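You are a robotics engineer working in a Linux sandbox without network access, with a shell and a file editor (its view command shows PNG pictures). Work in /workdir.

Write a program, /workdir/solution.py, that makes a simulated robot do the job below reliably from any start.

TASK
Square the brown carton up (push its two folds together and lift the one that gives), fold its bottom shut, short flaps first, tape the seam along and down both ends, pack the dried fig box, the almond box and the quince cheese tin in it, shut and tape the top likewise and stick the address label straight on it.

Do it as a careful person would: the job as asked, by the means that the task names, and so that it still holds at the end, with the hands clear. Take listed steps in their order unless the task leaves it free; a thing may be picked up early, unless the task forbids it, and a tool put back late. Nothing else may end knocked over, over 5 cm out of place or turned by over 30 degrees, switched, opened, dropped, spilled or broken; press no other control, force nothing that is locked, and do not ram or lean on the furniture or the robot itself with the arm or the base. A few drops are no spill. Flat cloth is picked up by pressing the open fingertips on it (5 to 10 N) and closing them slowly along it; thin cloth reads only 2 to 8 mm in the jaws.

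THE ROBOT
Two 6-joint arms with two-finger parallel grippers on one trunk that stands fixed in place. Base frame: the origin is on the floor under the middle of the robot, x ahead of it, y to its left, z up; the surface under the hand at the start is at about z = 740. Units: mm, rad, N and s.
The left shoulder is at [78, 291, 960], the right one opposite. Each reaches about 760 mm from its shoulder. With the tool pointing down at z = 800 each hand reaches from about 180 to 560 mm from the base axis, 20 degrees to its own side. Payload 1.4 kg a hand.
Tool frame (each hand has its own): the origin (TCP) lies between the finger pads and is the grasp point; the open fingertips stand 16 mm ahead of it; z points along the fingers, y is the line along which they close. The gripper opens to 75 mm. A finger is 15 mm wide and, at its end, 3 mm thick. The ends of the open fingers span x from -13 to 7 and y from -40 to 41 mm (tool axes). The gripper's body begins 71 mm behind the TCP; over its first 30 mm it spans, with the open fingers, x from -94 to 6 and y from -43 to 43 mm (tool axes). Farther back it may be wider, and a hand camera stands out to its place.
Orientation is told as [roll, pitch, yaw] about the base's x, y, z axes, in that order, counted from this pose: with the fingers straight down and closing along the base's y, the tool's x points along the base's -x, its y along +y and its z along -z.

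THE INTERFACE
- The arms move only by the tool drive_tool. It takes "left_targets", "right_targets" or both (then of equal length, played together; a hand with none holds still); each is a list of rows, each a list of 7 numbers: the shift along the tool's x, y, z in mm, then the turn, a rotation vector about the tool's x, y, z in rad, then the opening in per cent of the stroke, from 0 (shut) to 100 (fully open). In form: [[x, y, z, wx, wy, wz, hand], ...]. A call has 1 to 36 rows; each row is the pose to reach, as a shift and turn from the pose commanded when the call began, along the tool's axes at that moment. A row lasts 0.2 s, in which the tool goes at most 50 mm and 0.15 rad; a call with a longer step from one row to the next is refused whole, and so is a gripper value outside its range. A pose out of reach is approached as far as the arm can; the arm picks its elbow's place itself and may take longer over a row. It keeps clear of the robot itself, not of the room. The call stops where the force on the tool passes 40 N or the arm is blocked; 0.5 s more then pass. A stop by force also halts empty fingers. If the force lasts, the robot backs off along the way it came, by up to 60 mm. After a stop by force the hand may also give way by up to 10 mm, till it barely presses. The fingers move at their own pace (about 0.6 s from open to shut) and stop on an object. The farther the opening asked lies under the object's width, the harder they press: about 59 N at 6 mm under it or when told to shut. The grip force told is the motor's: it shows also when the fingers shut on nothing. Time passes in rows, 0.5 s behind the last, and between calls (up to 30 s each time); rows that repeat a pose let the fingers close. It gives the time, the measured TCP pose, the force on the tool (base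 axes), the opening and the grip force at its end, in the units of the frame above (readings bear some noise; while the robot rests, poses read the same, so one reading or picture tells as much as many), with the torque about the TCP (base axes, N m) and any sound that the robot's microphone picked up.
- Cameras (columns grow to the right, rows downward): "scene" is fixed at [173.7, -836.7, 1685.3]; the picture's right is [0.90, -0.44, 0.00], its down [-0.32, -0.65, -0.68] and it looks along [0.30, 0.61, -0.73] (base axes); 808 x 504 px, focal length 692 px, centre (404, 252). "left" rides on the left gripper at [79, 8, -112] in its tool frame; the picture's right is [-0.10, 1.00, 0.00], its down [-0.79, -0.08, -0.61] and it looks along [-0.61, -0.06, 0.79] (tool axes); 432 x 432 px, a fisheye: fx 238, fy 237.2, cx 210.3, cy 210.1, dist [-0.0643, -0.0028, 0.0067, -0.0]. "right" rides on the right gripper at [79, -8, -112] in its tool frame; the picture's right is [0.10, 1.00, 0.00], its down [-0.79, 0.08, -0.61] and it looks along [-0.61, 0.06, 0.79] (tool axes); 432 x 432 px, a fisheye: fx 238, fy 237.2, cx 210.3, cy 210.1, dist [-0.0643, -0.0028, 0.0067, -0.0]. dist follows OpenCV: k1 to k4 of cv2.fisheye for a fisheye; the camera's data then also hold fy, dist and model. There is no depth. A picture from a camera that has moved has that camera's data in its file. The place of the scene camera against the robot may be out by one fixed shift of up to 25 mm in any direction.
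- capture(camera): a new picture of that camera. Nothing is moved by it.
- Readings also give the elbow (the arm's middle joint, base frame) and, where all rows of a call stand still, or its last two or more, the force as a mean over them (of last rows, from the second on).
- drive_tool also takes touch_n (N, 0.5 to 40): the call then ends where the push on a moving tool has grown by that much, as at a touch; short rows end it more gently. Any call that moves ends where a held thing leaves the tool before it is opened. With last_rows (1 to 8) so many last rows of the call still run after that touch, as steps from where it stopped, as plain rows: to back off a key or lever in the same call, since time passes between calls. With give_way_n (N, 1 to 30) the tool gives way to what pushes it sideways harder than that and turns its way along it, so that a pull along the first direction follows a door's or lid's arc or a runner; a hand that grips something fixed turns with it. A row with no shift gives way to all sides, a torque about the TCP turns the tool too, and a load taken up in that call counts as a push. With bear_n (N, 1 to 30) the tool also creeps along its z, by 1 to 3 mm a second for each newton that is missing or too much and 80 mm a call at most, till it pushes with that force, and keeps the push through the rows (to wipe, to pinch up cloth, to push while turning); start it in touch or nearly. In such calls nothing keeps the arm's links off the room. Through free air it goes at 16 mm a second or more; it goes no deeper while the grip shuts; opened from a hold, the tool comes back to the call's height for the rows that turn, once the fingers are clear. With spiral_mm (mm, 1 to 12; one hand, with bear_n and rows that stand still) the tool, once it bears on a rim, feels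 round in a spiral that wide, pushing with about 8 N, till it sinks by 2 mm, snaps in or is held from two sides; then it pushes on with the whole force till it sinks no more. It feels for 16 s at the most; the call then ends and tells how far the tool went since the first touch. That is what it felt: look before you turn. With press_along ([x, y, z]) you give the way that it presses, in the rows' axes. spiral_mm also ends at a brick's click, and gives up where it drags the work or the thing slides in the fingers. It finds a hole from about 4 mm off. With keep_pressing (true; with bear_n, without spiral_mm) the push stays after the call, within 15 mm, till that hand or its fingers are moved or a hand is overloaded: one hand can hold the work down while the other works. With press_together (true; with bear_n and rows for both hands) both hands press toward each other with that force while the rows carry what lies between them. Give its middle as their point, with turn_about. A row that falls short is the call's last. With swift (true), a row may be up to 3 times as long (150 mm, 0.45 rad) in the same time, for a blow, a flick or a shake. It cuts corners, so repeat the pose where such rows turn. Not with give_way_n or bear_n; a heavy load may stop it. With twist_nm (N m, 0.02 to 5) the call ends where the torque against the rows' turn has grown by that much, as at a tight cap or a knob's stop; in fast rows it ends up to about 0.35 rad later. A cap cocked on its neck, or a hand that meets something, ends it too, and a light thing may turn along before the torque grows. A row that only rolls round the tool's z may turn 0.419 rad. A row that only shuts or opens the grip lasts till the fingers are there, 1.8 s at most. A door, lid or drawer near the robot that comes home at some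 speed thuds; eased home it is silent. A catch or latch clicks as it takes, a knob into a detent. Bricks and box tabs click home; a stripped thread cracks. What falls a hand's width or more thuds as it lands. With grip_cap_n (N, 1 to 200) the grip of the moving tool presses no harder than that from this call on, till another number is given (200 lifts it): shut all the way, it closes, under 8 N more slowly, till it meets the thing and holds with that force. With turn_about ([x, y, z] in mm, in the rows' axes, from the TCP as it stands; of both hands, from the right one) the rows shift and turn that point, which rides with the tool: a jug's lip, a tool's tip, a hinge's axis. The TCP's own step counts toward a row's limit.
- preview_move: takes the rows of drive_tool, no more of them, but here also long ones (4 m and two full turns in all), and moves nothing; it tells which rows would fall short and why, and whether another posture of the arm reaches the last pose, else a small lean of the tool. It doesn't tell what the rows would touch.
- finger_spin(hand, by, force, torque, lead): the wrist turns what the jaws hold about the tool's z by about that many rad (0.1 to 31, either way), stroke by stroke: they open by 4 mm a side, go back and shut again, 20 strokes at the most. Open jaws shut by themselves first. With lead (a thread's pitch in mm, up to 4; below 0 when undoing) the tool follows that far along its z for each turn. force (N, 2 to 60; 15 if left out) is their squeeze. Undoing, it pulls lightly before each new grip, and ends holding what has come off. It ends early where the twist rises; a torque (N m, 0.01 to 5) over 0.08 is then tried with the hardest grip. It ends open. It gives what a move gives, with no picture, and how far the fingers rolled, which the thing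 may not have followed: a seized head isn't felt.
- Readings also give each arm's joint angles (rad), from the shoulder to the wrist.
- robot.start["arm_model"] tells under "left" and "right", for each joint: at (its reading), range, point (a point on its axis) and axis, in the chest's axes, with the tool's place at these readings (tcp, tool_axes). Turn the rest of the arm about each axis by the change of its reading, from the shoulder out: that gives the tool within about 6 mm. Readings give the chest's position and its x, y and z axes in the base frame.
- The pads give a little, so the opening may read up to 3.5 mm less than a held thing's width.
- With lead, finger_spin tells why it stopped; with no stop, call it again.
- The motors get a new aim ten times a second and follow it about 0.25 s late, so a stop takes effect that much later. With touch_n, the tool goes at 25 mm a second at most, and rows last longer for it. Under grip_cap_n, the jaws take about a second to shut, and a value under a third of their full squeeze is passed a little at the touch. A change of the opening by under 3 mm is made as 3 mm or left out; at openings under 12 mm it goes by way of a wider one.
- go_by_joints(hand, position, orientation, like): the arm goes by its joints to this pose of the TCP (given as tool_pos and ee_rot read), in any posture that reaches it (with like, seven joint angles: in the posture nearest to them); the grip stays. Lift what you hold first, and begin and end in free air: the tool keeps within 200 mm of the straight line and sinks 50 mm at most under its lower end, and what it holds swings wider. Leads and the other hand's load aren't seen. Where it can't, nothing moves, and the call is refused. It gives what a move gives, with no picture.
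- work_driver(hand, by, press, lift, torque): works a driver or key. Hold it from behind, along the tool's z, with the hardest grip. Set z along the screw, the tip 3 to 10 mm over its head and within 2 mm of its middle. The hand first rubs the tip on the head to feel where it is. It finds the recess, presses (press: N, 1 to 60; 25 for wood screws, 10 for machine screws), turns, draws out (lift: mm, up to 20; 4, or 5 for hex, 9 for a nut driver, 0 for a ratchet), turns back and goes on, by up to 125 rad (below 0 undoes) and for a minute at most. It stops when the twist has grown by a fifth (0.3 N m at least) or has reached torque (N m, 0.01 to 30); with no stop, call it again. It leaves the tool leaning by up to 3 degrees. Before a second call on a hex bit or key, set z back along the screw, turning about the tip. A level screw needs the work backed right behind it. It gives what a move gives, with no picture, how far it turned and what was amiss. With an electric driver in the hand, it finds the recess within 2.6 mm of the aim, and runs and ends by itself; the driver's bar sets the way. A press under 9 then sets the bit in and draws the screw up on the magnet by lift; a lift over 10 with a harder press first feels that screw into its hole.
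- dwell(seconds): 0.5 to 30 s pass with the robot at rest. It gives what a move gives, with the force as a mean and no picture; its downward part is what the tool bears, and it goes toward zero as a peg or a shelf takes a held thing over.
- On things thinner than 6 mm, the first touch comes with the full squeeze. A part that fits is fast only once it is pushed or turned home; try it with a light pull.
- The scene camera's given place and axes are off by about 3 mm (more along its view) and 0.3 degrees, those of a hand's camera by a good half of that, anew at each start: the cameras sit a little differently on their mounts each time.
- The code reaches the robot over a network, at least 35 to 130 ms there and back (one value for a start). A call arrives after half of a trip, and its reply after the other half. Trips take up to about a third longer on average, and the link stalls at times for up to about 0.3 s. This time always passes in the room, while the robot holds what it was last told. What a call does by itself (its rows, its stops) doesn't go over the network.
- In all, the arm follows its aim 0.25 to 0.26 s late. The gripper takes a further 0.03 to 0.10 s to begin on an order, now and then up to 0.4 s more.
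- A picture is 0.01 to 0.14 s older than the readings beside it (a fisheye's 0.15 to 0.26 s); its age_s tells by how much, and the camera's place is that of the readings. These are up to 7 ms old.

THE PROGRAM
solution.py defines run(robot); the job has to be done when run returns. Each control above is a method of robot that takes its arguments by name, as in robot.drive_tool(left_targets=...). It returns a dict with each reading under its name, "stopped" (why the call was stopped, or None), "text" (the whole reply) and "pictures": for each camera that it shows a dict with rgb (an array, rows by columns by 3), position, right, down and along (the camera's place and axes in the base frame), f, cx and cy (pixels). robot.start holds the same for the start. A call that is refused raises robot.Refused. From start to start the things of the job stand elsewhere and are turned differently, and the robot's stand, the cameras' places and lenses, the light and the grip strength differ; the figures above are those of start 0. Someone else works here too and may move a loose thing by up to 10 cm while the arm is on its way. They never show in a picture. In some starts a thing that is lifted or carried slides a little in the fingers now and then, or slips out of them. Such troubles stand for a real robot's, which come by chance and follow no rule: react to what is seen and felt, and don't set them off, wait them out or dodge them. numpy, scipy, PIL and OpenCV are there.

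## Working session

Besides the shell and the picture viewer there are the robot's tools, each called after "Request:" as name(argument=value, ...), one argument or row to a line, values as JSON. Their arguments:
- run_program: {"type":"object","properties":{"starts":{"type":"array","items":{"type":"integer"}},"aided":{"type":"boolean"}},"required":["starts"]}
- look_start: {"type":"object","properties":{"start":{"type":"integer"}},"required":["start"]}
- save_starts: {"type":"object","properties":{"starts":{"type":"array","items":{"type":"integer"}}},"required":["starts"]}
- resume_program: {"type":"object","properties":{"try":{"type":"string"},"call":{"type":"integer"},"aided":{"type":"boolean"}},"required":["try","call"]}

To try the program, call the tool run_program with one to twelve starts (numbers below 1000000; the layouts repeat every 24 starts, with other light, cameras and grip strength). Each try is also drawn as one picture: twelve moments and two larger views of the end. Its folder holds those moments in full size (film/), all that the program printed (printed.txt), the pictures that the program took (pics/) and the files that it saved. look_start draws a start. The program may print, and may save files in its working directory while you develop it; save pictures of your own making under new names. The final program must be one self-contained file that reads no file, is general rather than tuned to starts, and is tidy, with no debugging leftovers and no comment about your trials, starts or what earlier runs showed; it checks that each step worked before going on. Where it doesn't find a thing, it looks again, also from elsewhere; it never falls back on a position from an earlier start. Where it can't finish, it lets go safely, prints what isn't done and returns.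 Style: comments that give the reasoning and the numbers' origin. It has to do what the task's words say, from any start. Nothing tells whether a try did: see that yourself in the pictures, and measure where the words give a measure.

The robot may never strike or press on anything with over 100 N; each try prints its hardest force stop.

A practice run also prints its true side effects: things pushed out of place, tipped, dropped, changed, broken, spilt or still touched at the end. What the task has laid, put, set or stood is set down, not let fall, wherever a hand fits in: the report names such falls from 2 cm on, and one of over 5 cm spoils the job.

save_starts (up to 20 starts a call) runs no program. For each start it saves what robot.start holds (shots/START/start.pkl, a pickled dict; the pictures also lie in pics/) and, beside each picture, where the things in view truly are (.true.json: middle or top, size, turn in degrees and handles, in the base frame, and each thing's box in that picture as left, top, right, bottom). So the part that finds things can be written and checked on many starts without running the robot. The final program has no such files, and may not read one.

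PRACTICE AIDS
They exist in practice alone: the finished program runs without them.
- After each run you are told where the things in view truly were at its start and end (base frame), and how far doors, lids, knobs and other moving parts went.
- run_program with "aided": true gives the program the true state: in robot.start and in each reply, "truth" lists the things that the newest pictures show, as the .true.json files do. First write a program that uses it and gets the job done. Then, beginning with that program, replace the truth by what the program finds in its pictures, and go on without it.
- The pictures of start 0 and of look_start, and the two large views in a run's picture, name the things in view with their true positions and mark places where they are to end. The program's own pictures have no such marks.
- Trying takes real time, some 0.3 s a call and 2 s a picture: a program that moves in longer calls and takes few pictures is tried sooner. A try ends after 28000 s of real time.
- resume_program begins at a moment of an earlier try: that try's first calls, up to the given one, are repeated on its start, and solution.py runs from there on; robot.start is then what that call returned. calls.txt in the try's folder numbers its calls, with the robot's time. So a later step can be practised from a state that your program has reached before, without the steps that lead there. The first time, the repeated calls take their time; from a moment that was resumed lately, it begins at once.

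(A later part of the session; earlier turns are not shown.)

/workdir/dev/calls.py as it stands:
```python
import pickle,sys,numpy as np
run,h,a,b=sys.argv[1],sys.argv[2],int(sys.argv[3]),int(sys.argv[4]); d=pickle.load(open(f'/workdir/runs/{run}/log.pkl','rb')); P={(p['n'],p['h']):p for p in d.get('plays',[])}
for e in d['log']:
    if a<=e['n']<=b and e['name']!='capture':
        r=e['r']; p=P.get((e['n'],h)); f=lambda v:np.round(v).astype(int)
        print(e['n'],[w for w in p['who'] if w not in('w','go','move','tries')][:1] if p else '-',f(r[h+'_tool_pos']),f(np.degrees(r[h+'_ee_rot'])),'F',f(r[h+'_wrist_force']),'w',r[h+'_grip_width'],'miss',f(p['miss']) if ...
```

```bash
cd /workdir && cat src/b_rig.py
```

```text
# ---------------------------------------------------------------- moving the arms

# Measured by reversing each joint in free air: how far it stays behind its command, and its play behind the reading.
DRAG = vec(0.28, 0.62, 0.52, 0.33, 0.48, 0.40) * DEG
PLAY = vec(0.18, 0.03, 0.03, 0.03, 0.06, 0.09) * DEG
RUB = vec(0, 0, 0, 0.11, 0.11, 0.11)         # the share of a carried load that adds to the wrist's friction
STIFFNESS = vec(80, 80, 80, 10, 10, 10)      # N m/rad, from the give under known loads
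TIP = vec(-1, 0, 16)                         # middle of the fingertips, tool frame
OPEN = 75.0
STAND = Box((-50, 0, 600), np.eye(3), (450, 1000, 600))     # the plate that carries the arms


def to(p=None, R=None, gap=None, push=None):
    """A waypoint: TCP, tool axes, opening (mm) and the force to press with; None keeps what was."""
    return [p, R, gap, push]


def tip_at(point, R, spot=TIP, gap=None, push=None):
    """The waypoint that puts a spot of the tool (or of what it holds) on a point."""
    return to(point - R @ spot, R, gap, push)


def backed(way, by, gap=None):
    """The waypoint this far back along the fingers."""
    return to(way[0] - by * way[1][:, 2], way[1], gap)


HIGH = to(vec(330, 440, 1280), axes(vec(1, 0.3, -0.3), -Z))       # where the left hand lets the right arm pass under it


def camera_axes(data):
    return np.column_stack([data['right'], data['down'], data['along']])


class Arm:
    """What is known of one arm. All poses but `sent` are true ones, with the reading errors taken out."""

    def __init__(self, hand):
        self.hand = hand
        self.offset, self.shift, self.eye = np.zeros(6), np.zeros(3), np.zeros(6)     # joints, base, camera mount
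        self.fixing = None              # the camera's place and axes in the tool frame, as told
        self.wood = (0.3, 0.6, 85)      # the table's redness, yellowness and brightness in this hand's camera
        self.sense = np.zeros(6)        # the way each joint last moved, -1 to 1
        self.trim = np.zeros(6)         # what is left of the following error
        self.gap, self.push, self.spot = OPEN, np.zeros(3), TIP
        self.load = None                # weight (N) and its place in the tool frame
        self.holding = self.held = None     # a held thing's name, and balls that cover it
        self.grip = None                # the hand's pose in that thing's frame
        self.width = None               # the opening on a held thing
        self.aim = self.sent = None
        self.unsure = False             # a stop has left the robot's command only roughly known

    def empty(self):
        self.load = self.holding = self.held = self.width = None
        self.spot = TIP

    def joints(self, p, R):
        return ik(self.hand, p - self.shift, R)[0]

    def pose(self, q):
        p, R = fk(self.hand, q)
        return p + self.shift, R

    def strain(self, q, push):
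        """How far the joints give under the load and a push."""
        torque = joint_torque(self.hand, q, push, self.spot)
        if self.load is not None:
            torque = torque + joint_torque(self.hand, q, self.load[0] * Z, self.load[1])
        return torque / STIFFNESS

    def lead(self, q, sense, push):
        """How far the command has to lie beyond a true posture: reading error, strain and friction."""
        strain = self.strain(q, push)
        return (DRAG + PLAY + RUB * abs(strain) * (self.load is not None)) * sense + strain + self.trim - self.offset

    def guess_command(self, q):
        self.unsure, self.sent = True, fk(self.hand, q)
        self.aim = self.pose(q - self.lead(q + self.offset, self.sense, self.push))

    def reach(self, p, R, push=NOTHING):
        """Margin (rad) to the joints' ends, which hold for the command."""
        q, margin = ik(self.hand, p - self.shift, R)
        if np.min(margin) < -0.1:
            return -1.0
        return float(np.min(ik(self.hand, *fk(self.hand, q - self.offset + self.strain(q, push)))[1]))

    def balls(self, q, gap=None):
        gap = self.gap if gap is None else gap
        centres, radii = arm_balls(self.hand, q, max(gap, self.width or 0), self.held)
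        return centres + self.shift, radii

    def commanded(self, q, push, gap=None):
        """The arm as the robot's own guard sees it, which refuses rows that bring the two within some 15 mm."""
        return arm_balls(self.hand, q - self.offset + self.strain(q, push), self.gap if gap is None else gap)

    def along(self, ways):
        """The postures and pushes of a list of waypoints."""
        return (self.joints(np.array([w[0] for w in ways]), np.array([w[1] for w in ways])),
                np.array([NOTHING if w[3] is None else w[3] for w in ways]))


class Rig:
    """Both arms, driven in true poses, and the things that free moves keep away from."""

    def __init__(self, robot):
        self.robot, self.reply = robot, robot.start
        self.carton, self.table, self.things = None, None, {}
        self.homes = {}                 # where each thing lay when it was first lifted
        self.touched = set()            # the flaps that may have been bent since they were last seen
        self.arm = {h: Arm(h) for h in HANDS}
        self.rng = np.random.default_rng(0)
        for h in HANDS:
            self.arm[h].sent = self.arm[h].aim = p, R = self.read(h)
            self.arm[h].fixing = (self.reply['pictures'][h]['position'] - p) @ R, R.T @ camera_axes(self.reply['pictures'][h])

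    def read(self, hand):
        roll, pitch, yaw = self.reply[hand + '_ee_rot']
        return vec(*self.reply[hand + '_tool_pos']), Rz(yaw) @ Ry(pitch) @ Rx(roll) @ DOWN

    def posture(self, hand):
        arm = self.arm[hand]
        return ik(hand, *self.read(hand))[0] + arm.offset - PLAY * arm.sense

    def at(self, hand):
        return self.arm[hand].pose(self.posture(hand))

    def point(self, hand, spot=TIP):
        p, R = self.at(hand)
        return p + R @ spot

    def miss(self, hand):
        """How far the hand's spot stands from its aim. A push that meets nothing takes it 3 mm a newton too far."""
        arm = self.arm[hand]
        return self.point(hand, arm.spot) - arm.aim[0] - arm.aim[1] @ arm.spot

    def opening(self, hand):
        return self.reply[hand + '_grip_width']

    def wait(self, seconds):
        self.reply = self.robot.dwell(seconds=seconds)

    def check_grip(self, hand, what):
        """The pads give, so a held thing reads up to 3.5 mm narrower than it is."""
        if not -min(6, 0.8 * self.arm[hand].width) < self.opening(hand) - self.arm[hand].width < 5:
            raise Retry(f'the {what} is not in the {hand} hand')

    def grip(self, hand, gap, cap=200):
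        self.reply = self.robot.drive_tool(**{hand + '_targets': [[0, 0, 0, 0, 0, 0, gap / OPEN * 100]]},
                                           grip_cap_n=cap)
        self.arm[hand].gap = gap
        if self.trouble():        # letting go under strain, the robot puts its command where the hand is
            self.arm[hand].guess_command(ik(hand, *self.read(hand))[0])

    def trouble(self):
        """Why the last call was stopped or fell short, if it did."""
        return self.reply['stopped'] or ' '.join(str(text) for key, text in self.reply.items() if 'out of reach' in key)

    def steps(self, ways, speed, turn):
        """Cuts the waypoints of one or both hands into rows that keep in step."""
        rows = {h: [] for h in ways}
        last = {h: [*self.arm[h].aim, self.arm[h].gap, self.arm[h].push] for h in ways}
        for i in range(max(map(len, ways.values()))):
            goal = {h: [old if new is None else new for new, old in zip(w[min(i, len(w) - 1)], last[h])]
                    for h, w in ways.items()}
            spin = {h: rotvec(last[h][1].T @ goal[h][1]) for h in ways}
            n = max(int(np.ceil(max(norm(goal[h][0] - last[h][0]) / speed, norm(spin[h]) / turn,
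                                    norm(goal[h][3] - last[h][3]) / 2, 1) - 1e-6)) for h in ways)
            for h in ways:
                a, b = last[h], goal[h]
                rows[h] += [(a[0] + (b[0] - a[0]) * t, a[1] @ rot(spin[h] * t), b[2], a[3] + (b[3] - a[3]) * t)
                            for t in np.arange(1, n + 1) / n]
            last = goal
        return rows

    def go(self, left=None, right=None, speed=25, turn=0.1, hold=0):
        """Straight moves through the waypoints; speed (mm) and turn (rad) are per row."""
        ways = {h: w for h, w in zip(HANDS, (left, right)) if w is not None}
        rows = self.steps(ways, speed, turn)
        self.play({h: r + r[-1:] * hold for h, r in rows.items()})

    def move(self, hand, *ways, **options):
        self.go(**{hand: list(ways)}, **options)

    def shift(self, hand, by, **options):
        self.move(hand, to(self.arm[hand].aim[0] + by), **options)

    def commands(self, rows):
        """For each row: the pose to send, the joints' sense, and its number. A step that the lead makes too long is split."""
        plan = {h: [] for h in rows}
        state = {h: (self.arm[h].joints(*self.arm[h].aim), self.arm[h].sense, ik(h, *self.arm[h].sent)[0])
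                 for h in rows}
        for i in range(min(35, *map(len, rows.values()))):
            new, parts = {}, 1
            for h, (before, sense, sent) in state.items():
                q = self.arm[h].joints(*rows[h][i][:2])
                sense = np.clip(sense + (q - before) / (0.15 * DEG), -1, 1)
                new[h] = q, sense, q + self.arm[h].lead(q, sense, rows[h][i][3])
                (p0, R0), (p1, R1) = fk(h, sent), fk(h, new[h][2])
                parts = max(parts, int(np.ceil(max(norm(p1 - p0) / 47, norm(rotvec(R0.T @ R1)) / 0.125))))
            for h in rows:
                plan[h] += [(*fk(h, q), new[h][1], i) for q in np.linspace(state[h][2], new[h][2], parts + 1)[1:]]
            state = new
        return plan

    def braced(self, hand, entry, row):
        """The same posture with the elbow pulling against its friction, and shoulder and wrist resting on theirs.

        The robot may take the arm for blocked if a call ends with the tool more than 25 mm and 4 mm a newton behind
        its command. The gun on a level hand just about does that; braced, the lag is less and the force reads more.
        """
        arm, (p, R, sense, i) = self.arm[hand], entry
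        q = arm.joints(*row[:2])
        strain = arm.strain(q, row[3])
        if arm.load is None or norm(fk(hand, q + strain)[0] - fk(hand, q)[0]) < 25:
            return entry
        new = np.where(abs(strain * STIFFNESS) > 0.3, np.sign(strain) * (1, -1.3, 1.3, -2.5, -1, -1), sense)
        return *fk(hand, ik(hand, p, R)[0] + arm.lead(q, new, row[3]) - arm.lead(q, sense, row[3])), new, i

    def play(self, rows):
        """Sends the rows. A stop ends the step, but for the robot's notice that something has left an empty hand."""
        while all(rows.values()):
            plan, targets = self.commands(rows), {}
            # A call ends before it has turned by 1.9 rad, where rotation vectors stop adding up well.
            count = min(35, *(np.argmax([norm(rotvec(self.arm[h].sent[1].T @ R)) > 1.9 for _, R, *_ in plan[h]] + [True])
                              for h in plan))
            for h in plan:
                following = plan[h][count][3] if plan[h][count:] else plan[h][-1][3] + 1
                plan[h] = plan[h][:count]
                if any(self.arm[k].load for k in plan):
                    plan[h].append(self.braced(h, plan[h][-1], rows[h][plan[h][-1][3]]))
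                p0, R0 = self.arm[h].sent
                targets[h + '_targets'] = [[*R0.T @ (p - p0), *rotvec(R0.T @ R), rows[h][i][2] / OPEN * 100]
                                           for p, R, _, i in plan[h]]
            self.reply = self.robot.drive_tool(**targets)
            stopped = self.trouble()
            row = re.search(r'row (\d+)', stopped)
            for h in plan:
                arm, done = self.arm[h], plan[h][:int(row.group(1))] if row else plan[h]
                start = done[-2][:2] if done[1:] else arm.sent
                p, R, arm.sense, i = done[-1]
                arm.sent, arm.aim, (arm.gap, arm.push) = (p, R), rows[h][i][:2], rows[h][i][2:]
                if stopped:
                    self.after_stop(h, start)
                    following = i
            if 'measured one' in stopped:
                self.after_reset()
            if stopped and ('left the tool' not in stopped or any(self.arm[h].width for h in rows)):
                raise Retry(stopped)
            rows = {h: rest[following:] for h, rest in rows.items()}

    def after_stop(self, hand, start):
        """A stop leaves the command on the row's line as far as the tool got (0.1 rad count as 30 mm)."""
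        arm, (p, R) = self.arm[hand], self.read(hand)
        line, spin = arm.sent[0] - start[0], rotvec(start[1].T @ arm.sent[1])
        got = ((p - start[0]) @ line + 9e4 * rotvec(start[1].T @ R) @ spin) / max(line @ line + 9e4 * spin @ spin, 1e-9)
        arm.guess_command(ik(hand, start[0] + line * got, start[1] @ rot(spin * np.clip(got, 0, 1)))[0])

    def after_reset(self):
        """Some stops put the commands of both hands on their measured poses. A load then sags by 3/4 of its strain."""
        for hand, arm in self.arm.items():
            q, arm.push = ik(hand, *self.read(hand))[0], NOTHING
            arm.guess_command(q + 0.75 * arm.strain(q, NOTHING))

    def settle(self, hand):
        """In free air: takes out what is left of the following error."""
        arm = self.arm[hand]
        arm.trim = np.clip(arm.trim + arm.joints(*arm.aim) - self.posture(hand), -0.1, 0.1)
        self.move(hand, to(), hold=1)

    def anchor(self, hand):
        """In free air: sets the robot's command to a known pose, as all rows count from it."""
        arm = self.arm[hand]
        with suppress(self.robot.Refused):
            self.reply = self.robot.go_by_joints(hand=hand, position=arm.sent[0].tolist(), like=self.reply[hand + '_joint angles'],
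                                                 orientation=Rotation.from_matrix(arm.sent[1] @ DOWN).as_euler('xyz').tolist())
            arm.unsure = False

    # -- free moves

    def room(self, without=()):
        """The boxes of the carton's boards and of all things on the table, but for the named ones."""
        without = [*without, *(arm.holding for arm in self.arm.values())]
        boxes = [box for name, box in self.things.items() if name not in without]
        return boxes + (self.carton.boxes(without) if self.carton else [])

    def clearance(self, hand, q, boxes, gap=None, other=True, push=NOTHING):
        """For each posture, the least gap to the table, the stand, the boxes and, with a margin, the other arm.

        other is True for the other arm where it stands, or the waypoints that it is going to pass.
        """
        arm, mate = self.arm[hand], self.arm[OTHER[hand]]
        centres, radii = arm.balls(q, gap)
        gaps = [centres[..., 2] - radii - TABLE] + [b.distance(centres) - radii for b in boxes]
        least = np.minimum(np.min(gaps, 0).min(-1), (STAND.distance(centres - arm.shift) - radii)[..., :-2].min(-1))
        if other:
            ways = [to(*mate.aim, mate.gap, mate.push)] if other is True else other
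            theirs, pushes = mate.along(ways)
            least = np.min([least, apart((centres, radii), mate.balls(theirs, ways[0][2])) - 10,
                            apart(arm.commanded(q, push, gap), mate.commanded(theirs, pushes, ways[0][2])) - 20], 0)
        return least

    def judge(self, hand, ways, boxes, gap=None, other=True):
        """Least joint margin (rad) and least gap (mm) over a list of waypoints."""
        q, push = self.arm[hand].along(ways)
        reach = self.arm[hand].reach(np.array([w[0] for w in ways]), np.array([w[1] for w in ways]), push)
        return reach, float(self.clearance(hand, q, boxes, gap, other, push).min()) if reach >= 0 else -1e3

    def choose(self, hand, options, plan, boxes, gap=None, room=8, other=True):
        """The option whose waypoints leave 0.15 rad at the joints and `room` mm around the arm, or come nearest.

        Each option begins with its cost, in shares of these margins; `plan` makes the waypoints of the rest.
        Returns the share that is reached, and the option.
        """
        best = -np.inf, -np.inf, None
        for cost, *option in sorted(options, key=lambda o: o[0]):
            if 1 - cost <= best[0]:
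                break
            reach, clear = self.judge(hand, plan(*option), boxes, gap, other)
            share = min(reach / 0.15, clear / room, 1)
            if share - cost > best[0]:
                best = share - cost, share, option
        return best[1:]

    def route(self, hand, goal, gap):
        """A path in joint space that keeps 20 mm off everything, or less close to its two ends."""
        arm, boxes = self.arm[hand], self.room()
        start = arm.joints(*arm.aim)
        ends = [(q, float(self.clearance(hand, q, boxes, gap))) for q in (start, goal)]
        reach = min(0.03, arm.reach(*arm.aim) - 1e-3, arm.reach(*arm.pose(goal)) - 1e-3)

        def free(a, b):
            q = np.linspace(a, b, int(np.abs(b - a).max() / 0.03) + 2)
            need = np.min([np.full(len(q), 20.0)] + [c - 1 + 15 * np.abs(q - e).max(1) for e, c in ends], 0)
            p, R = arm.pose(q)
            return (np.abs(arm.joints(p, R) - q).max() < 1e-3 and arm.reach(p, R) >= reach
                    and bool((self.clearance(hand, q, boxes, gap) >= need).all()))

        if free(start, goal):
            return [start, goal]
        # Two trees grow toward each other (RRT-connect); the path is then cut short.
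        trees = [[(start, None)], [(goal, None)]]
        low, high = np.minimum(start, goal) - 0.7, np.maximum(start, goal) + 0.7
        for attempt in range(1500):
            mine, theirs = trees[attempt % 2], trees[1 - attempt % 2]
            wish = self.rng.uniform(np.maximum(low, RANGE[:, 0]), np.minimum(high, RANGE[:, 1]))
            near = min(mine, key=lambda node: norm(node[0] - wish))
            new = near[0] + (wish - near[0]) * min(1, self.rng.uniform(0.08, 0.6) / norm(wish - near[0]))
            if not free(near[0], new):
                continue
            mine.append((new, near))
            meet = min(theirs, key=lambda node: norm(node[0] - new))
            if free(new, meet[0]):
                break
        else:
            raise Retry(f'the {hand} arm finds no free way')
        halves = []
        for node in ((mine[-1], meet) if attempt % 2 == 0 else (meet, mine[-1])):
            halves.append([])
            while node:
                halves[-1].append(node[0])
                node = node[1]
        path = halves[0][::-1] + halves[1]
        for _ in range(40):
            i, j = sorted(self.rng.integers(0, len(path) - 1, 2))
            a, b = (path[k] + (path[k + 1] - path[k]) * self.rng.random() for k in (i, j))
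            if i < j and free(a, b):
                path = path[:i + 1] + [a, b] + path[j + 1:]
        return path

    def travel(self, hand, way, pace=1.0):
        """Takes one hand to a waypoint through free air. The fingers open only there, where room was planned for them."""
        arm = self.arm[hand]
        gap = arm.gap if way[2] is None else way[2]
        if arm.reach(way[0], way[1]) < 0.02:
            raise GiveUp(f'the {hand} arm cannot reach {np.round(way[0])}')
        if arm.unsure:
            self.anchor(hand)
        arm.trim = np.zeros(6)
        path = self.route(hand, arm.joints(way[0], way[1]), arm.gap)
        fine = np.vstack([np.linspace(a, b, 40) for a, b in zip(path, path[1:])])
        p, R = arm.pose(fine)
        turn = np.linalg.norm(Rotation.from_matrix(np.swapaxes(R[:-1], 1, 2) @ R[1:]).as_rotvec(), axis=1)
        # Rows of 36 mm or 0.11 rad leave room for the lead under the call's limits; the ends are eased.
        cost = np.r_[0, np.cumsum(np.maximum(np.linalg.norm(np.diff(p, axis=0), axis=1) / 36, turn / 0.11))] / pace
        share = np.r_[0.5, np.ones(max(int(np.ceil(cost[-1] - 1.1)), 0)), 0.6]
        marks = np.cumsum(share) / share.sum() * cost[-1]
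        p, R = arm.pose(np.column_stack([np.interp(marks, cost, column) for column in fine.T]))
        rows = [(a, b, min(gap, arm.gap), NOTHING) for a, b in zip(p, R)]
        self.play({hand: rows + [(p[-1], R[-1], gap, NOTHING)] * int(gap > arm.gap)})
        if np.abs(arm.joints(*arm.aim) - self.posture(hand)).max() > 0.08:       # friction explains up to 0.05 rad
            self.anchor(hand)

    def come(self, hand, way):
        """Travels to a waypoint and comes to rest exactly there."""
        self.travel(hand, way)
        self.settle(hand)

    def rest(self, *hands):
        """Takes the hands to their own sides, above all things and out of each other's way."""
        for hand in hands:
            place = vec(310, 330 * SIDE[hand], 985)
            if norm(self.arm[hand].aim[0] - place) > 30:
                self.travel(hand, to(place, DOWN, self.arm[hand].gap if self.arm[hand].width else OPEN))

    def back_off(self, hand):
        """After trouble: stops pressing, lets go of any flap, and takes the straight way out that has most room."""
        arm = self.arm[hand]
        if arm.width and self.opening(hand) < arm.width - 8:
            if arm.holding in self.things:        # it has slipped out, and is looked for under the hand first
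                thing = self.things[arm.holding]
                below = self.point(hand, arm.load[1])
                self.things[arm.holding] = thing.at(vec(*below[:2], thing.p[2]), thing.yaw)
            arm.empty()
        elif arm.width and not arm.holding:
            arm.empty()
            self.grip(hand, 35)
        arm.trim, (p, R) = np.zeros(6), self.at(hand)
        ways = [[to(p + unit(d) * far, R) for far in (15, 35, 60)]
                for d in [Z, -R[:, 2]] + [lift * Z + level(a) for lift in (0.3, 1.5) for a in np.arange(8) * np.pi / 4]]
        room = lambda way: sum(min(self.judge(hand, [w], self.room())[1], 30) for w in way)
        if self.clearance(hand, self.posture(hand), self.room()) < 15 or arm.push.any():
            self.move(hand, to(push=NOTHING), max(ways, key=room)[-1], speed=10)


def persistent(step):
    """Lets a step begin again when it meets trouble. Each step starts from what was last seen."""
    @wraps(step)
    def tries(rig, *args):
        for _ in range(5):
            try:
                return step(rig, *args)
            except Retry as trouble:
                last = trouble
                recover(rig)
        raise GiveUp(str(last))
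    return tries


def recover(rig):
    """Frees both hands and looks at the carton. A hand that is stopped again gets another turn."""
    for _ in range(3):
        for hand in HANDS * 2:
            with suppress(Retry):
                rig.back_off(hand)
        with suppress(Retry):
            if rig.arm['right'].aim[0][1] > 50:       # it lies under the left arm, which has to make way first
                rig.travel('left', HIGH)
                rig.rest('right')
            return look(rig, 'left' if rig.arm['right'].holding or rig.arm['left'].aim[0][1] < 200 else 'right')
```

```bash
cd /workdir && sed -n 1,230p src/g_start.py
```

```text
# ---------------------------------------------------------------- making room

# The carton is worked on in the middle, where both hands reach; nothing loose stays here.
WORK_ZONE = Box((480, -75, TABLE), np.eye(3), (400, 490, 400))
FIXED = ('label', 'leaflet', 'gun')       # what is not set aside for the carton; the gun is parked before


def outline(boxes):
    return np.vstack([box_shape([box])[0][::3] for box in boxes])


def crowding(points, boxes, room):
    """0 if the points keep this far off all boxes, 1 if they touch one, and more if they lie in it."""
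    return max(0.0, 1 - min(box.distance(points).min() for box in boxes) / room)


def overhang(rig, points, margin):
    return max(0.0, 1 + rig.table.distance(points).max() / margin)


def grip_on(size, pitch, off, tilt=0.0):
    """The hand's pose in the frame of a box or tin: across its width, with the tips 16 mm below its top."""
    R = Rx(tilt) @ axes(vec(np.sin(pitch), 0, -np.cos(pitch)), X)
    return vec(off, 0, size[2] / 2 - 16) - R @ TIP, R


def aligned(grip):
    """The grip once the thing is off the table, where the flat jaws turn it parallel to themselves."""
    return grip[0], axes(grip[1][:, 2] * (1, 0, 1), grip[1][:, 0] * (1, 0, 1))


def on_thing(thing, grip, above=0.0, gap=None):
    return to(thing.p + thing.R @ grip[0] + Z * above, thing.R @ grip[1], gap)


def down_to(thing, grip):
    return [on_thing(thing, grip, 70), on_thing(thing, grip)]


def carry(rig, hand, name, grip):
    """Tells the arm what it holds: its width, its weight, and balls that cover it."""
    arm, inside = rig.arm[hand], lambda p: (p - grip[0]) @ grip[1]
    if name == 'gun':
        balls, arm.width, arm.load, arm.spot = GUN_BALLS, HANDLE_WIDTH, (4.3, inside(vec(0, -15, 0))), inside(ROLLER)
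    else:
        x, y, r = GOODS[name] / 2
        balls = np.array([(a, b, 0, r + 2) for a in np.linspace(r - x, x - r, 4) for b in (r - y, y - r)])
        arm.width, arm.load = 2 * y, (1.5, inside(NOTHING))
    arm.holding, arm.grip, arm.held = name, grip, np.c_[inside(balls[:, :3]), balls[:, 3]]


def measure_grip(rig, hand):
    """Sees how the held thing lies in the hand now: between flat jaws it can slide two ways and pivot."""
    arm = rig.arm[hand]
    name, (place, turn) = arm.holding, arm.grip
    rig.check_grip(hand, name)
    colour = 'brown' if name in ('gun', 'tin') else KINDS[name].colour        # in the hand's shade, yellow looks brown
    shape = ROLL if name == 'gun' else KINDS[name].shape
    picture = snap(rig, hand, True)
    p, R = arm.pose(picture.reading + arm.offset)

    def seen(x):
        own = R @ rot(vec(0, x[3], 0)) @ turn.T
        return placed(shape, p + R @ x[:3] - own @ place, own)

    for pivots in ((0,), (-0.17, 0.17, -0.34, 0.34)):
        fit = max((refine(picture, colour, seen, (slide, 0, 0, pivot), (6, 1.5, 3, 0.08), 12)
                   for slide, pivot in product((0, -12, 12, -24, 24), pivots)), key=lambda fit: fit.score)
        if fit.share > 0.7 and fit.matched > 9:
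            turn = turn @ rot(vec(0, -fit.x[3], 0))
            return carry(rig, hand, name, (place - turn @ fit.x[:3], turn))


def has_slid(arm, grip):
    """Whether the held thing lies more than 12 mm or 14 degrees off this grip; the long gun may only pivot by 7."""
    limit = 7 * DEG if arm.holding == 'gun' else 14 * DEG
    return arm.holding and (norm(arm.grip[0] - grip[0]) > 12 or norm(rotvec(arm.grip[1] @ grip[1].T)) > limit)


def opening_for(name):
    return 50 if name == 'gun' else OPEN


def take(rig, hand, name, grip):
    """Lifts a thing off the table. The card boxes and the tin get half the grip that the gun needs."""
    rig.rest(OTHER[hand])
    rig.come(hand, on_thing(rig.things[name], grip, 70, opening_for(name)))
    thing = find(rig, hand, name)
    rig.move(hand, on_thing(thing, grip, 45), on_thing(thing, grip), speed=12, hold=1)
    rig.grip(hand, 0, 200 if name == 'gun' else 30)
    carry(rig, hand, name, aligned(grip))
    try:
        rig.check_grip(hand, name)
    except Retry:
        rig.arm[hand].empty()
        rig.grip(hand, opening_for(name))
        rig.move(hand, on_thing(thing, grip, 70), speed=12)
        raise
    rig.homes.setdefault(name, thing)
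    rig.move(hand, on_thing(thing, grip, 40), speed=10, hold=1)
    rig.check_grip(hand, name)


def put(rig, hand, thing):
    """Sets the held thing down where `thing` says. The arm takes off its weight before the fingers open."""
    rig.come(hand, on_thing(thing, rig.arm[hand].grip, 40))
    measure_grip(rig, hand)
    grip = rig.arm[hand].grip
    rig.move(hand, on_thing(thing, grip, 25), on_thing(thing, grip, 1), speed=7)
    rig.arm[hand].empty()
    rig.move(hand, to(), hold=1)
    rig.grip(hand, opening_for(thing.name))
    rig.things[thing.name] = thing
    rig.move(hand, on_thing(thing, grip, 70), speed=20)


def put_back(rig, hand):
    """Empties a hand that trouble has left holding something."""
    if rig.arm[hand].holding in rig.things:
        put(rig, hand, rig.things[rig.arm[hand].holding])


def both_ends(thing):
    """A box looks the same from both ends, a tin from all sides."""
    return [thing.at(thing.p, thing.yaw + turn * DEG) for turn in range(0, 360, 20 if thing.name == 'tin' else 180)]


def pull_out(rig, name):
    """Slides one of the goods away from what hems it in, under the shut fingertips."""
    hand, thing, others = OWNER[name], rig.things[name], rig.room([name])
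    points, top = outline([thing]), thing.p + Z * GOODS[name][2] / 2
    by = min((level(a * DEG) * far for a, far in product(range(0, 360, 15), (30, 50, 70, 90))),
             key=lambda by: sum(crowding(points + by * t, others, 45 * t) for t in (0.3, 0.6, 1))
             + overhang(rig, points + by, 15) + norm(by) / 300)

    def ways(R):
        stages = [(0, 50, None), (0, 8, None), (0, 0, None), (0, -1, -6 * Z), (1, -1, -6 * Z + 2.5 * unit(by)), (1, 0, NOTHING), (1, 50, None)]
        return [tip_at(top + by * t + Z * height, R, TIP_END, 0, push) for t, height, push in stages]

    options = [(np.hypot(a, b) / 100, rot(vec(a, b, 0) * DEG) @ Rz(roll * DEG) @ DOWN)
               for a, b, roll in product((0, -10, 10, -20, 20), (0, -10, 10, -20, 20), range(-180, 180, 30))]
    rig.arm[hand].spot = TIP_END
    R, = rig.choose(hand, options, ways, others, 0, room=12, other=False)[1]
    rig.rest(OTHER[hand])
    rig.come(hand, ways(R)[0])
    top += (find(rig, hand, name).p - thing.p) * (1, 1, 0)
    rig.move(hand, *ways(R)[1:], speed=6, hold=1)
    rig.things[name] = thing.at(thing.p + by, thing.yaw)
    rig.things[name] = search(rig, hand, name, thing.p + by)


def easiest_grip(rig, name):
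    """The grip on one of the goods that leaves the hand most room, 3 mm at least. It is not lifted from under the label."""
    for _ in range(3):
        options = [(abs(pitch) / 150 + abs(off) / 200 + abs(tilt) / 40, thing, grip_on(GOODS[name], pitch * DEG, off, tilt * DEG))
                   for thing, pitch, off, tilt in product(both_ends(rig.things[name]), (0, -15, 15, -30), (0, -20, 20), (0, -10, 10))
                   if name != 'tin' or not (off or tilt)]
        share, (rig.things[name], grip) = rig.choose(OWNER[name], options, down_to, rig.room([name]), OPEN, other=False)
        if share > 3 / 8 and not crowding(outline([rig.things[name]]), [rig.things['label']], 5):
            return grip
        pull_out(rig, name)
    raise GiveUp(f'the hand has no room to take the {name}')


@persistent
def set_aside(rig, name, keep_out):
    """Moves one of the goods, unless it lies outside these boxes and so that the hand can take it for packing."""
    hand, packing = OWNER[name], packing_grip(name)
    put_back(rig, hand)
    others, now = rig.room([name]), rig.things[name]
    fixed = [box for key, box in rig.things.items() if key != name]

    def cost(thing):
        points = outline([thing])
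        return crowding(points, keep_out, 20) + crowding(points, fixed, 45) / 2 + overhang(rig, points, 15)

    if cost(now) < 0.3 and rig.choose(hand, [(0, t) for t in both_ends(now)], lambda t: down_to(t, packing), others, OPEN,
                                      other=False)[0] > 0.7:
        return
    grip, options = easiest_grip(rig, name), []
    for x, y, turn in product(range(290, 541, 25), range(210, 621, 25), (-60, -30, 0, 30, 60)):
        p = vec(x, y * SIDE[hand], KINDS[name].height)
        thing = now.at(p, heading(mount(hand) - p) + turn * DEG)
        options.append((cost(thing) + norm(p - now.p) / 3000 + abs(turn) / 1000, thing))
    place, = rig.choose(hand, options, lambda t: down_to(t, packing) + down_to(t, aligned(grip)), others, OPEN, other=False)[1]
    take(rig, hand, name, grip)
    put(rig, hand, place)


# ---------------------------------------------------------------- squaring the carton up

def flat_room(c):
    """The room that squaring takes: the carton flat, and with its left wall rising and leaning over."""
    return [box for skew in (FLAT, SQUARE, 135 * DEG) for box in c.raised(skew).boxes()]


def flat_place(rig):
    """Where the flat carton is squared: its flaps' edge on the table, in reach of both hands, off the fixed things."""
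    fixed = [rig.things[name] for name in FIXED]
    points = outline(flat_room(lying_flat((0, 0), 0)))[::2]

    def cost(x, y):
        moved = points + vec(x, y, 0)
        return (crowding(moved, fixed, 30) + overhang(rig, moved[moved[:, 2] < TABLE + 5], 12)
                + np.hypot(x - 470, y + 120) / 400)

    return vec(*min(product(range(450, 511, 10), range(-200, -79, 10)), key=lambda xy: cost(*xy))), 0.0


def sliding_way(rig, place):
    """The carton's middle and yaw on its way to a place, by a bend that keeps it off the fixed things.

    It only turns with the hand while it slides by some 4 mm a degree, so a way that is too short gets loops.
    """
    c, fixed = rig.carton, [STAND] + [rig.things[name] for name in FIXED]
    rim = (outline(c.boxes())[::2] - c.p) @ Rz(c.yaw)
    shift, turn, radius = vec(*place[0] - c.p[:2], 0), wrap(place[1] - c.yaw), 24
    loops = max(int(np.ceil((4.2 * abs(turn) / DEG - norm(shift) - 15) / (2 * np.pi * radius))), 0)

    def poses(bend):
        return [(c.p + shift * t + bend * np.sin(np.pi * t) + radius * (level(2 * np.pi * loops * t) - X), c.yaw + turn * t)
                for t in np.linspace(0, 1, 7 + 10 * loops)]

    def cost(bend):
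        return norm(bend) / 200 + 7 * np.mean([crowding(p + rim @ Rz(yaw).T, fixed, 20) for p, yaw in poses(bend)])

    return poses(min((vec(x, y, 0) for x, y in product((0, -20, -40, -60), (0, -30, 30))), key=cost))
```

```bash
cd /workdir && python3 dev/calls.py 088_start78 left 429 442 | cut -c1-200; sed -n '/mark over/,$p' runs/088_start78/log.txt | head -40 | cut -c1-220
```

```text
430 ['travel'] [380 410 844] [ 0 15 20] F [-9 -5  1] w 74.9 miss [0 1 1] 
431 ['settle'] [381 410 844] [ 0 15 20] F [-4 -2  1] w 74.9 miss [0 1 1] 
433 ['take'] [372 406 773] [-1 15 22] F [ 0 -1  2] w 74.9 miss [-1 -1  0] 
434 - [371 406 771] [-1 15 22] F [-2  0  2] w 52.3 miss  
435 ['take'] [372 406 811] [-1 16 22] F [ 0  0 -4] w 52.3 miss [-2 -1 -3] 
436 ['travel'] [413  -9 996] [-10  20  74] F [-2  1 -1] w 52.3 miss [-4  1 -2] 
437 ['settle'] [414  -9 993] [-10  20  74] F [-3  2 -2] w 52.3 miss [-2  1 -5] 
439 ['travel'] [331 208 937] [-24  67  91] F [0 1 0] w 51.9 miss [-2  0 -3] 
440 - [331 208 936] [-24  67  91] F [0 1 0] w 51.9 miss  
442 - [321 303 960] [-9 -3 14] F [-3  0 -3] w 51.9 miss  
== mark over call 415 t=935 cpu 36
pack fig ([425  20] -14d) t=935 #415
  shift_open ([425  20] -14d) 20 t=935 #415
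     choose l 1.00 (near 1 52d)
     choose r 1.00 (far -1 52d)
     [#419 l] c=[460 -20 797] yaw -1.0 skew 91 UP n1 l-0 f-0 r-0 m113 s0.78 | err [ 1 -5  0] [-0.2 -0.3  0.2] sk-0 -0 -0 -1 -0
     choose l 1.00 (0d 0d 0d 1)
     [#429 l] c=[426  24 796] yaw -13.7 skew 92 UP n1 l-1 f1 r-2 m239 s0.72 | err [ 0 -2 -2] [-0.5 -0.   0.3] sk-0 0 -1 -0 -2
  set_aside fig .. t=965 #429
     choose l 1.00 (fig@[390 410]-162)
   choose l 1.00 (fig@[390 410]-162)
  take left fig ([ 9  0 18] R) t=965 #429
     [#432] fig@[382 409]20 err [-3.9  0.4 -0.4] 1.5
  !!RETRY the fig slides in the hand
   choose l 0.95 (0d 0d 0d 1)
     [#441 l] c=[425  23 797] yaw -13.4 skew 92 UP n1 l-2 f1 r-2 m173 s0.75 | err [-1 -3 -1] [-0.3 -0.   0.5] sk-0 -0 -2 0 -2
  put left fig@[382 409]-160 t=988 #441
Stopped: the left arm cannot reach [375. 405. 815.].
put left fig@[382 409]-160 t=988 #441
Stopped: the left arm cannot reach [375. 405. 815.].
return_gun  t=988 #441
   choose r 1.00 (([-95 -28  -6] R))
  take right gun ([-95 -28  -6] R) t=988 #441
     [#446] gun@[ 418 -588]33 err [ 5.5 -2.2  0.1] 0.5
  put right gun@[ 554 -447]10 t=1003 #449
     [#457] gun@[ 555 -445]9 err [ 2.4 -2.6  0.1] 0.4
== mark fig call 457 t=1012 cpu 39
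put left fig@[382 409]-160 t=1012 #457
Stopped: the left arm cannot reach [375. 405. 815.].
Not done: pack the fig box; pack the almond box; pack the tin; fold the top shut; tape the top; stick the label on; clear the hands
END t=1015 calls 458 cpu 39
```

```bash
cd /workdir && cat src/h_flaps.py
```

```text
# ---------------------------------------------------------------- folding the flaps

TIP_END = vec(-2, 0, 16)      # middle of the shut fingertips' end face


def spring_back(angle):
    """Where a flap comes to rest after it was bent this far (measured from 50 to 155 degrees)."""
    return max(0.62 * (angle - 10 * DEG), 0)


def flap_hold(c, wall, side, angle=0.0, lean=52 * DEG, off=40, radius=55):
    """A grip on an open flap, 20 mm deep, from a hand that leans along it: upright, it would be out of reach."""
    _, along, out, _ = c.wall(wall)
    edge = c.R[:, 2] * np.cos(angle) - out * np.sin(angle)
    return to(c.on_flap(wall, angle, radius, -BOARD / 2) + along * side * off,
              axes(-edge * np.cos(lean) - along * side * np.sin(lean), along * side))


def grip_flap(rig, hand, way):
    rig.move(hand, way, speed=10)
    rig.move(hand, to(gap=0), hold=4)
    rig.arm[hand].width = BOARD
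    rig.check_grip(hand, 'flap')


def leave_flap(rig, hand):
    rig.arm[hand].empty()
    rig.move(hand, to(gap=20), hold=2)
    rig.move(hand, backed(rig.arm[hand].aim, 60), speed=14, hold=1)


@persistent
def shift_open(rig, place, within=12):
    """Moves the standing carton by one of its long flaps, unless it is within so many mm of the place."""
    def ways(wall, side, lean):
        c, (xy, yaw) = rig.carton, place
        path = [flap_hold(c.moved(c.p[:2] + (xy - c.p[:2]) * t, c.yaw + wrap(yaw - c.yaw) * t), wall, side,
                          c.flaps[UP, wall], lean) for t in np.linspace(0, 1, 5)]
        return [backed(path[0], 60, 45), *path, backed(path[-1], 60)]

    if stands_at(rig.carton, place, within):
        return
    options = lambda hand: [(abs(lean - 52) / 100 + abs(rig.carton.flaps[UP, wall]) / 2, wall, SIDE[hand], lean * DEG)
                            for wall, lean in product(('far', 'near'), (40, 52, 64))]
    plans = {h: rig.choose(h, options(h), ways, list(rig.things.values()), 45, other=False) for h in HANDS}
    hand = max(HANDS, key=lambda h: plans[h][0])
    how = plans[hand][1]
    rig.rest(OTHER[hand])
    rig.arm[hand].spot = NOTHING
    rig.come(hand, ways(*how)[0])
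    confirm(rig, hand)
    path = ways(*how)[1:-1]
    grip_flap(rig, hand, path[0])
    # Lifted by 5 mm the wall hardly rubs, and the carton keeps its shape; the soft wrist's lag is then made up for.
    rig.move(hand, *[to(p + 5 * Z, R) for p, R, *_ in path], speed=12, turn=0.08, hold=1)
    rig.carton = rig.carton.moved(*place)
    rig.move(hand, to(path[-1][0] - rig.miss(hand) * (1, 1, 0)), speed=6, hold=1)
    leave_flap(rig, hand)
    if not stands_at(look(rig, hand), place, 20):
        raise Retry('the carton does not go to its place')


def crease(rig, hand, wall):
    """Folds a flap inward with the fingertips on its edge.

    A push on its face would slide the empty carton away. Pressing down on the edge folds it with a force that the
    table takes, and adds the friction for the 1.2 N inward that get it started.
    """
    long = wall in ('near', 'far')

    def way(angle, lean, pitch, camera, off, lift=0.0, down=0.0, inward=0.0):
        _, along, out, _ = rig.carton.wall(wall)
        lean = min(lean + angle / 5, max(lean, 20 * DEG))
        R = rot(out * pitch) @ axes(-Z * np.cos(lean) - out * np.sin(lean), camera * out)
        return tip_at(rig.carton.on_flap(wall, angle, FLAP) + along * off + lift * Z, R, TIP_END, 0, -down * Z - inward * out)

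    # The tips' end face holds best on the edge when the hand leans outward a little.
    first = rig.carton.flaps[UP, wall]
    options = [(max((14 - lean) / 120, (lean - 14) / 40) + abs(pitch) / 150 + abs(off) / 1500, lean * DEG, pitch * DEG, camera, off)
               for lean, pitch, camera, off in product(range(-26, 25, 5), range(-24, 25, 3), (1, -1),
                                                       (0, -35, 35, -70, 70) if long else (0, -25, 25))]
    # Forces measured on a long flap; a short one needs 0.8 of them.
    down = lambda a: (1.0 if long else 0.8) * np.interp(a / DEG, [0, 35, 60, 90], [9, 9, 7.5, 4.5])
    inward = lambda a: np.interp(a / DEG, [0, 15, 60, 90], [0, 1.2, 0.5, 0])
    rest = spring_back(SQUARE)
    plan = lambda *o: ([way(first, *o, lift=12), way(rest, *o, lift=22)]
                       + [way(a, *o, down=down(a)) for a in np.linspace(first, SQUARE, 4)])
    giving = [(UP, w) for w in WALLS if w == wall or rig.carton.flaps[UP, w] > 30 * DEG]
    rig.rest(OTHER[hand])
    rig.arm[hand].spot = TIP_END
    how = rig.choose(hand, options, plan, rig.room(giving), 0)[1]
    rig.come(hand, way(first, *how, lift=12))
    first = confirm(rig, hand).flaps[UP, wall]
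    rig.touched.add(wall)
    rig.move(hand, way(first, *how, lift=8), way(first, *how, lift=4), speed=5, hold=1)
    rig.settle(hand)
    rig.move(hand, way(first, *how, lift=0))
    arc = np.linspace(first, SQUARE, max(int((SQUARE - first) / (7 * DEG)), 6) + 2)
    for part in np.split(arc, (1, 3, 5, 7)):
        rig.move(hand, *[way(a, *how, down=down(a), inward=inward(a)) for a in part], speed=6, hold=1)
        # Too high, the flap is stuck and the tips drag the carton along. Too low, they have slipped off the edge,
        # which only matters while the flap is steep: later they fold it by its face.
        high = rig.miss(hand)[2]
        if (high > 13 and part[-1] < arc[-1]) or (high < -13 and part[0] < 22 * DEG):
            raise Retry(f'the {wall} flap does not fold')
    rig.move(hand, way(80 * DEG, *how, down=2), way((SQUARE + rest) / 2, *how, lift=3), way(rest, *how, lift=8),
             way(rest, *how, lift=22), speed=10, hold=1)
    rig.carton = rig.carton.bent(wall, rest)
    look(rig, hand)


def overbend(rig, hand, wall):
    """Bends a creased short flap on to 150 degrees, so that it comes to rest level and the long ones pass over it.

    One finger pushes it down while the other stands outside the wall; shutting them then leaves the carton in place.
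    """
    def way(height, inside, gap, lean, off, tilt, down=0.0):
        """lean is along the wall; the tilt toward the hand's own side gains reach up high."""
        middle, along, out, _ = rig.carton.wall(wall)
        R = axes(-Z + along * np.tan(lean) - out * np.tan(np.interp(height, [-25, 62], [0, tilt])), -along)
        return tip_at(middle + Z * (CREASE[wall] + height) + along * off - out * (inside - gap / 2), R, TIP, gap, -down * Z)

    options = [(abs(lean - 4) / 100 + tilt / 80, lean * DEG, off, tilt * DEG)
               for lean, off, tilt in product(range(0, 21, 4), range(-40, -9, 5), (0, 5, 10, 15))]
    plan = lambda *o: [way(62, 38, 52, *o), way(15, 38, 52, *o, 5), way(-35, 38, 52, *o, 3)]
    rig.rest(OTHER[hand])
    rig.arm[hand].spot = TIP
    how = rig.choose(hand, options, plan, rig.room([(UP, wall), wall]), 52, room=10)[1]
    rig.come(hand, way(62, 38, 52, *how))
    # The push sets in where the finger meets the flap.
    meets = 38 / np.tan(np.clip(confirm(rig, hand).flaps[UP, wall], 35 * DEG, SQUARE))
    rig.touched.add(wall)
    rig.move(hand, way(meets + 5, 38, 52, *how), way(meets - 12, 38, 52, *how, 5), way(-15, 38, 52, *how, 5.5),
             way(-35, 38, 42, *how, 3), speed=7, hold=1)
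    rig.move(hand, *[way(-35, gap - 2, gap, *how, 2) for gap in np.linspace(42, 20, 5)[1:]], hold=3)
    rig.wait(20)              # held for so long, the crease springs back by some 10 degrees less
    rig.move(hand, way(-33, 28, 34, *how, 2), way(-20, 34, 44, *how, 1), way(25, 34, 44, *how), speed=10, hold=1)
    rig.carton = rig.carton.bent(wall, SQUARE)
    look(rig, hand)


@persistent
def fold_short(rig, wall, place):
    """Each hand folds the short flap on its own side."""
    shift_open(rig, place, 15)
    if rig.carton.flaps[UP, wall] < 41 * DEG:
        crease(rig, wall, wall)
    if 41 * DEG < rig.carton.flaps[UP, wall] < 82 * DEG:
        overbend(rig, wall, wall)
    if rig.carton.flaps[UP, wall] < 82 * DEG:
        raise Retry(f'the {wall} flap does not stay down')
    rig.carton = rig.carton.bent(wall, min(rig.carton.flaps[UP, wall], 95 * DEG))       # it creeps back to that


def bend_long(rig, wall):
    """Bends a long flap down in a grip at its end. The push downward keeps the light carton from tipping."""
    def way(angle, side, lean, off, last, down=0.0):
        p, R, *_ = flap_hold(rig.carton, wall, side, angle, lean, off, 60)
        return to(p, R, None, -down * Z)

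    first = rig.carton.flaps[UP, wall]
    plan = lambda *o: ([backed(way(first, *o), 55), backed(way(spring_back(o[-1]), *o), 60)]
                       + [way(a, *o, 8) for a in np.linspace(first, o[-1], 5)])
    options = lambda hand: [((85 - last) / 40 + abs(lean - 60) / 200, SIDE[hand], lean * DEG, off, last * DEG)
                            for lean, off, last in product(range(45, 81, 5), (70, 85), range(65, 86, 5))]
    boxes = rig.room([(UP, w) for w in (wall, 'left', 'right')])
    for hand in HANDS:
        rig.arm[hand].spot = NOTHING
    plans = {h: rig.choose(h, options(h), plan, boxes, 10, room=3, other=False) for h in HANDS}
    hand = max(HANDS, key=lambda h: plans[h][0] + plans[h][1][-1])
    how = plans[hand][1]
    rig.rest(OTHER[hand])
    rig.come(hand, backed(way(first, *how), 55, 40))
    first = confirm(rig, hand).flaps[UP, wall]
    rig.touched.add(wall)
    grip_flap(rig, hand, way(first, *how))
    rig.move(hand, *[way(a, *how, 8) for a in np.linspace(first, how[-1], 10)], speed=8, turn=0.06, hold=1)
    rig.wait(15)
    rest = spring_back(how[-1])
    rig.move(hand, *[way(a, *how, down) for a, down in zip(np.linspace(how[-1], rest, 4), (6, 4, 2, 0))], speed=8)
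    rig.carton = rig.carton.bent(wall, rest)
    leave_flap(rig, hand)
    look(rig, hand)


@persistent
def fold_long(rig, wall, place):
    """Creases a long flap so that it rests leaning inward. Behind the far one no fingertip reaches its edge."""
    is_folded = lambda: rig.carton.flaps[UP, wall] > (40 if wall == 'near' else 30) * DEG
    # The far flap's grip and the taping after it are at the ends of the wrists' ranges.
    if not is_folded():
        shift_open(rig, place, 30 if wall == 'near' else 8)
        if wall == 'near':
            crease(rig, 'right', wall)
        else:
            bend_long(rig, wall)
    if not is_folded():
        raise Retry(f'the {wall} flap does not stay folded')


def seam(c):
    """Middle of the lid, and as rows the directions along the seam (leftward), across it (to the robot), and up."""
    along = level(c.yaw + np.pi / 2)
    return c.p + Z * LID, np.array([along, np.cross(Z, along), Z])


def hold_shut(rig):
    """The open left hand comes down on both long flaps and stays, leaning away from where the tape begins."""
    spot = vec(6, 0, 16)

    def way(at, lean, twist, height, gap=None, down=0.0, share=0.0):
        """share: 1 is midway between the flaps' edges as they stand, 0 on the seam."""
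        c, (middle, (along, across, _)) = rig.carton, seam(rig.carton)
        off = share * FLAP / 2 * (np.sin(c.flaps[UP, 'far']) - np.sin(c.flaps[UP, 'near']))
        R = Rz(twist) @ axes(-Z * np.cos(lean) - along * np.sin(lean), along)
        return tip_at(middle + along * at + across * off + Z * height, R, spot, gap, -down * Z)

    options = [(abs(at - 50) / 200 + abs(lean - 30) / 40 + twist / 60, at, lean * DEG, twist * DEG)
               for at, lean, twist in product((35, 50, 65, 80), (26, 30, 33, 36), (0, 8, 16, 24))]
    rig.arm['left'].spot = spot
    how = rig.choose('left', options, lambda *o: [way(*o, 70), way(*o, 0, down=14)], list(rig.things.values()), 72, other=False)[1]
    rig.come('left', way(*how, 70, 72, share=1))
    c = confirm(rig, 'left')
    rig.touched.add('lid')
    if min(c.flaps[UP, 'near'], c.flaps[UP, 'far']) < 70 * DEG:
        rig.move('left', way(*how, 62, share=1), way(*how, 46, share=1), speed=8)
        rig.move('left', way(*how, 34, down=6, share=0.5), way(*how, 20, 60, 11), way(*how, 8, 40, 13), speed=4)
    else:
        rig.move('left', way(*how, 25, 40), way(*how, 2), speed=8)
    rig.move('left', way(*how, 0, down=14), speed=4, hold=2)
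    if abs(rig.miss('left')[2] + 4) > 9:      # the reading runs 0.3 mm a newton ahead of the tips
        raise Retry('the long flaps do not go down')
    rig.carton = rig.carton.bent('near', SQUARE).bent('far', SQUARE)
```

```bash
cd /workdir && dev/L 088_start96 'mark packed' 200 | head -48; ls runs/088_start96
```

```text
== mark packed call 519 t=1157 cpu 44
crease right right t=1157 #519
 [#523 r] c=[459 -104 798] yaw 5.1 skew 92 UP n2 l-1 f1 r-1 m176 s0.83 | err [1 -1 0] [-0.1 0. -0.1] sk0 2 -1 0 -1
 [#536 r] c=[458 -103 797] yaw 4.9 skew 93 UP n-0 l-2 f1 r48 m225 s0.73 | err [0 1 0] [-0.1 0.5 -0.4] sk1 -0 -2 0 1
 [#541 r] c=[460 -103 797] yaw 5.1 skew 93 UP n1 l1 f1 r48 m238 s0.83 | err [2 1 0] [0.1 0.4 -0.1] sk0 1 1 -0 1
 => right 48 (true 47)
overbend right right t=1206 #541
 choose r 0.98 (4d -35 0d)
 [#545 r] c=[459 -103 797] yaw 5.3 skew 92 UP n0 l-1 f0 r48 m193 s0.78 | err [1 0 0] [-0.2 0.4 0.1] sk0 0 -1 -0 1
 STOP #547 stopped in row 6 (right hand): the held thing left the tool; the commanded pose is now the measured one
 [#555 r] c=[457 -100 797] yaw 5.9 skew 92 UP n-1 l-1 f0 r129 m239 s0.69 | err [-1 0 0] [-0.1 0.8 0.5] sk-0 -1 -1 -1 -21
 [#560 r] c=[459 -100 797] yaw 5.3 skew 92 UP n0 l-0 f1 r123 m222 s0.82 | err [1 0 0] [0. 0.4 -0. ] sk0 0 -0 -0 -26
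 => right 129 (true 150)
crease left left t=1265 #560
 [#566 l] c=[460 -104 797] yaw 5.3 skew 92 UP n-0 l-1 f0 r95 m162 s0.73 | err [2 -3 -1] [-0.1 0.4 -0.1] sk0 -0 -1 -0 -55
 [#579 l] c=[462 -104 795] yaw 4.9 skew 92 UP n0 l50 f-1 r98 m208 s0.82 | err [4 -4 -2] [-0.3 0.1 -0.5] sk-0 0 -2 -2 -52
 [#584 l] c=[460 -101 797] yaw 5.7 skew 92 UP n1 l54 f0 r95 m199 s0.77 | err [2 -1 0] [-0.6 0.2 0.4] sk-0 1 2 -0 -55
 => left 52 (true 52)
overbend left left t=1314 #584
 [#588 l] c=[463 -102 796] yaw 5.3 skew 92 UP n1 l53 f-1 r98 m131 s0.61 | err [5 -2 -2] [-0.3 0.3 -0.1] sk-0 1 1 -1 -52
 [#595 l] c=[462 -106 796] yaw 4.6 skew 91 UP n0 l94 f-1 r98 m175 s0.64 | err [4 -3 -1] [-0.2 0.2 -0.5] sk-1 1 -1 -2 -52
 [#600 l] c=[462 -104 797] yaw 5.3 skew 92 UP n1 l96 f-0 r98 m198 s0.82 | err [3 -1 0] [-0.5 0. 0.2] sk-0 1 1 -1 -52
 => left 94 (true 95)
bend_long far t=1371 #600
 choose l 0.98 (1 75d 85 75d)
 [#604 l] c=[463 -105 798] yaw 3.3 skew 91 UP n0 l94 f-1 r100 m79 s0.66 | err [4 -2 1] [0.3 0.2 -1.7] sk-1 0 -1 -1 -50
 [#615 l] c=[466 -107 795] yaw 2.8 skew 92 UP n-0 l94 f39 r101 m177 s0.66 | err [5 -6 -2] [-0.3 0.3 -0.4] sk0 0 -1 -1 -49
 [#620 l] c=[464 -102 797] yaw 3.6 skew 91 UP n0 l96 f41 r100 m175 s0.78 | err [3 -2 0] [-0.4 0.2 0.3] sk-1 0 1 -0 -50
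 => far 40 (true 41)
crease right near t=1435 #620
 [#625 r] c=[463 -100 797] yaw 3.3 skew 92 UP n0 l95 f40 r100 m170 s0.78 | err [2 0 -1] [-0.3 0.3 0. ] sk-0 0 0 -1 -50
 [#638 r] c=[461 -101 798] yaw 3.4 skew 92 UP n47 l98 f41 r100 m199 s0.71 | err [0 0 0] [-0.2 0.5 0.1] sk0 2 3 1 -50
 [#643 r] c=[462 -99 799] yaw 2.9 skew 94 UP n47 l93 f41 r100 m210 s0.86 | err [1 2 1] [0. 0.4 -0.3] sk2 2 -2 0 -50
 => near 46 (true 45)
== mark tfold call 643 t=1483 cpu 57
tape ([461 -110] 4d) t=1483 #643
 take right gun ([-80 -28 -6] R) t=1483 #643
 [#648] gun@[417 -587]35 err [0.5 -2.3 0.9] 0.0
 hold_shut t=1508 #653
 [#656 l] c=[462 -106 797] yaw 2.6 skew 92 UP n46 l93 f41 r100 m154 s0.63 | err [1 -5 -1] [0. 0.1 -0.7] sk0 1 -2 -0 -50
 lay_tape . t=1522 #662
 hold_beside (([448 167 924] R . [0 1 -5]) ([447 199 911] R . [0 0 0]) ([447 186 856] R . [0 -5 0]) ([446 212 856] R . [0 0 0])) t=1570 #680
 choose l 0.86 (5 -14d -24d 0d)
 tear_off . t=1599 #695
 >> #701 t=1617 heard : snap
put right gun@[417 -587]35 t=1628 #704
taped 50 t=1638 #711
 [#714 r] c=[461 -102 797] yaw 2.8 skew 92 UP n90 l90 f90 r90 m136 s0.60 | err [-1 0 -1] [-0.1 0.3 -0.1] sk0 -1 -6 -1 -60
calls.txt
film
film.png
log.pkl
log.txt
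pics
printed.txt
solution.py
```

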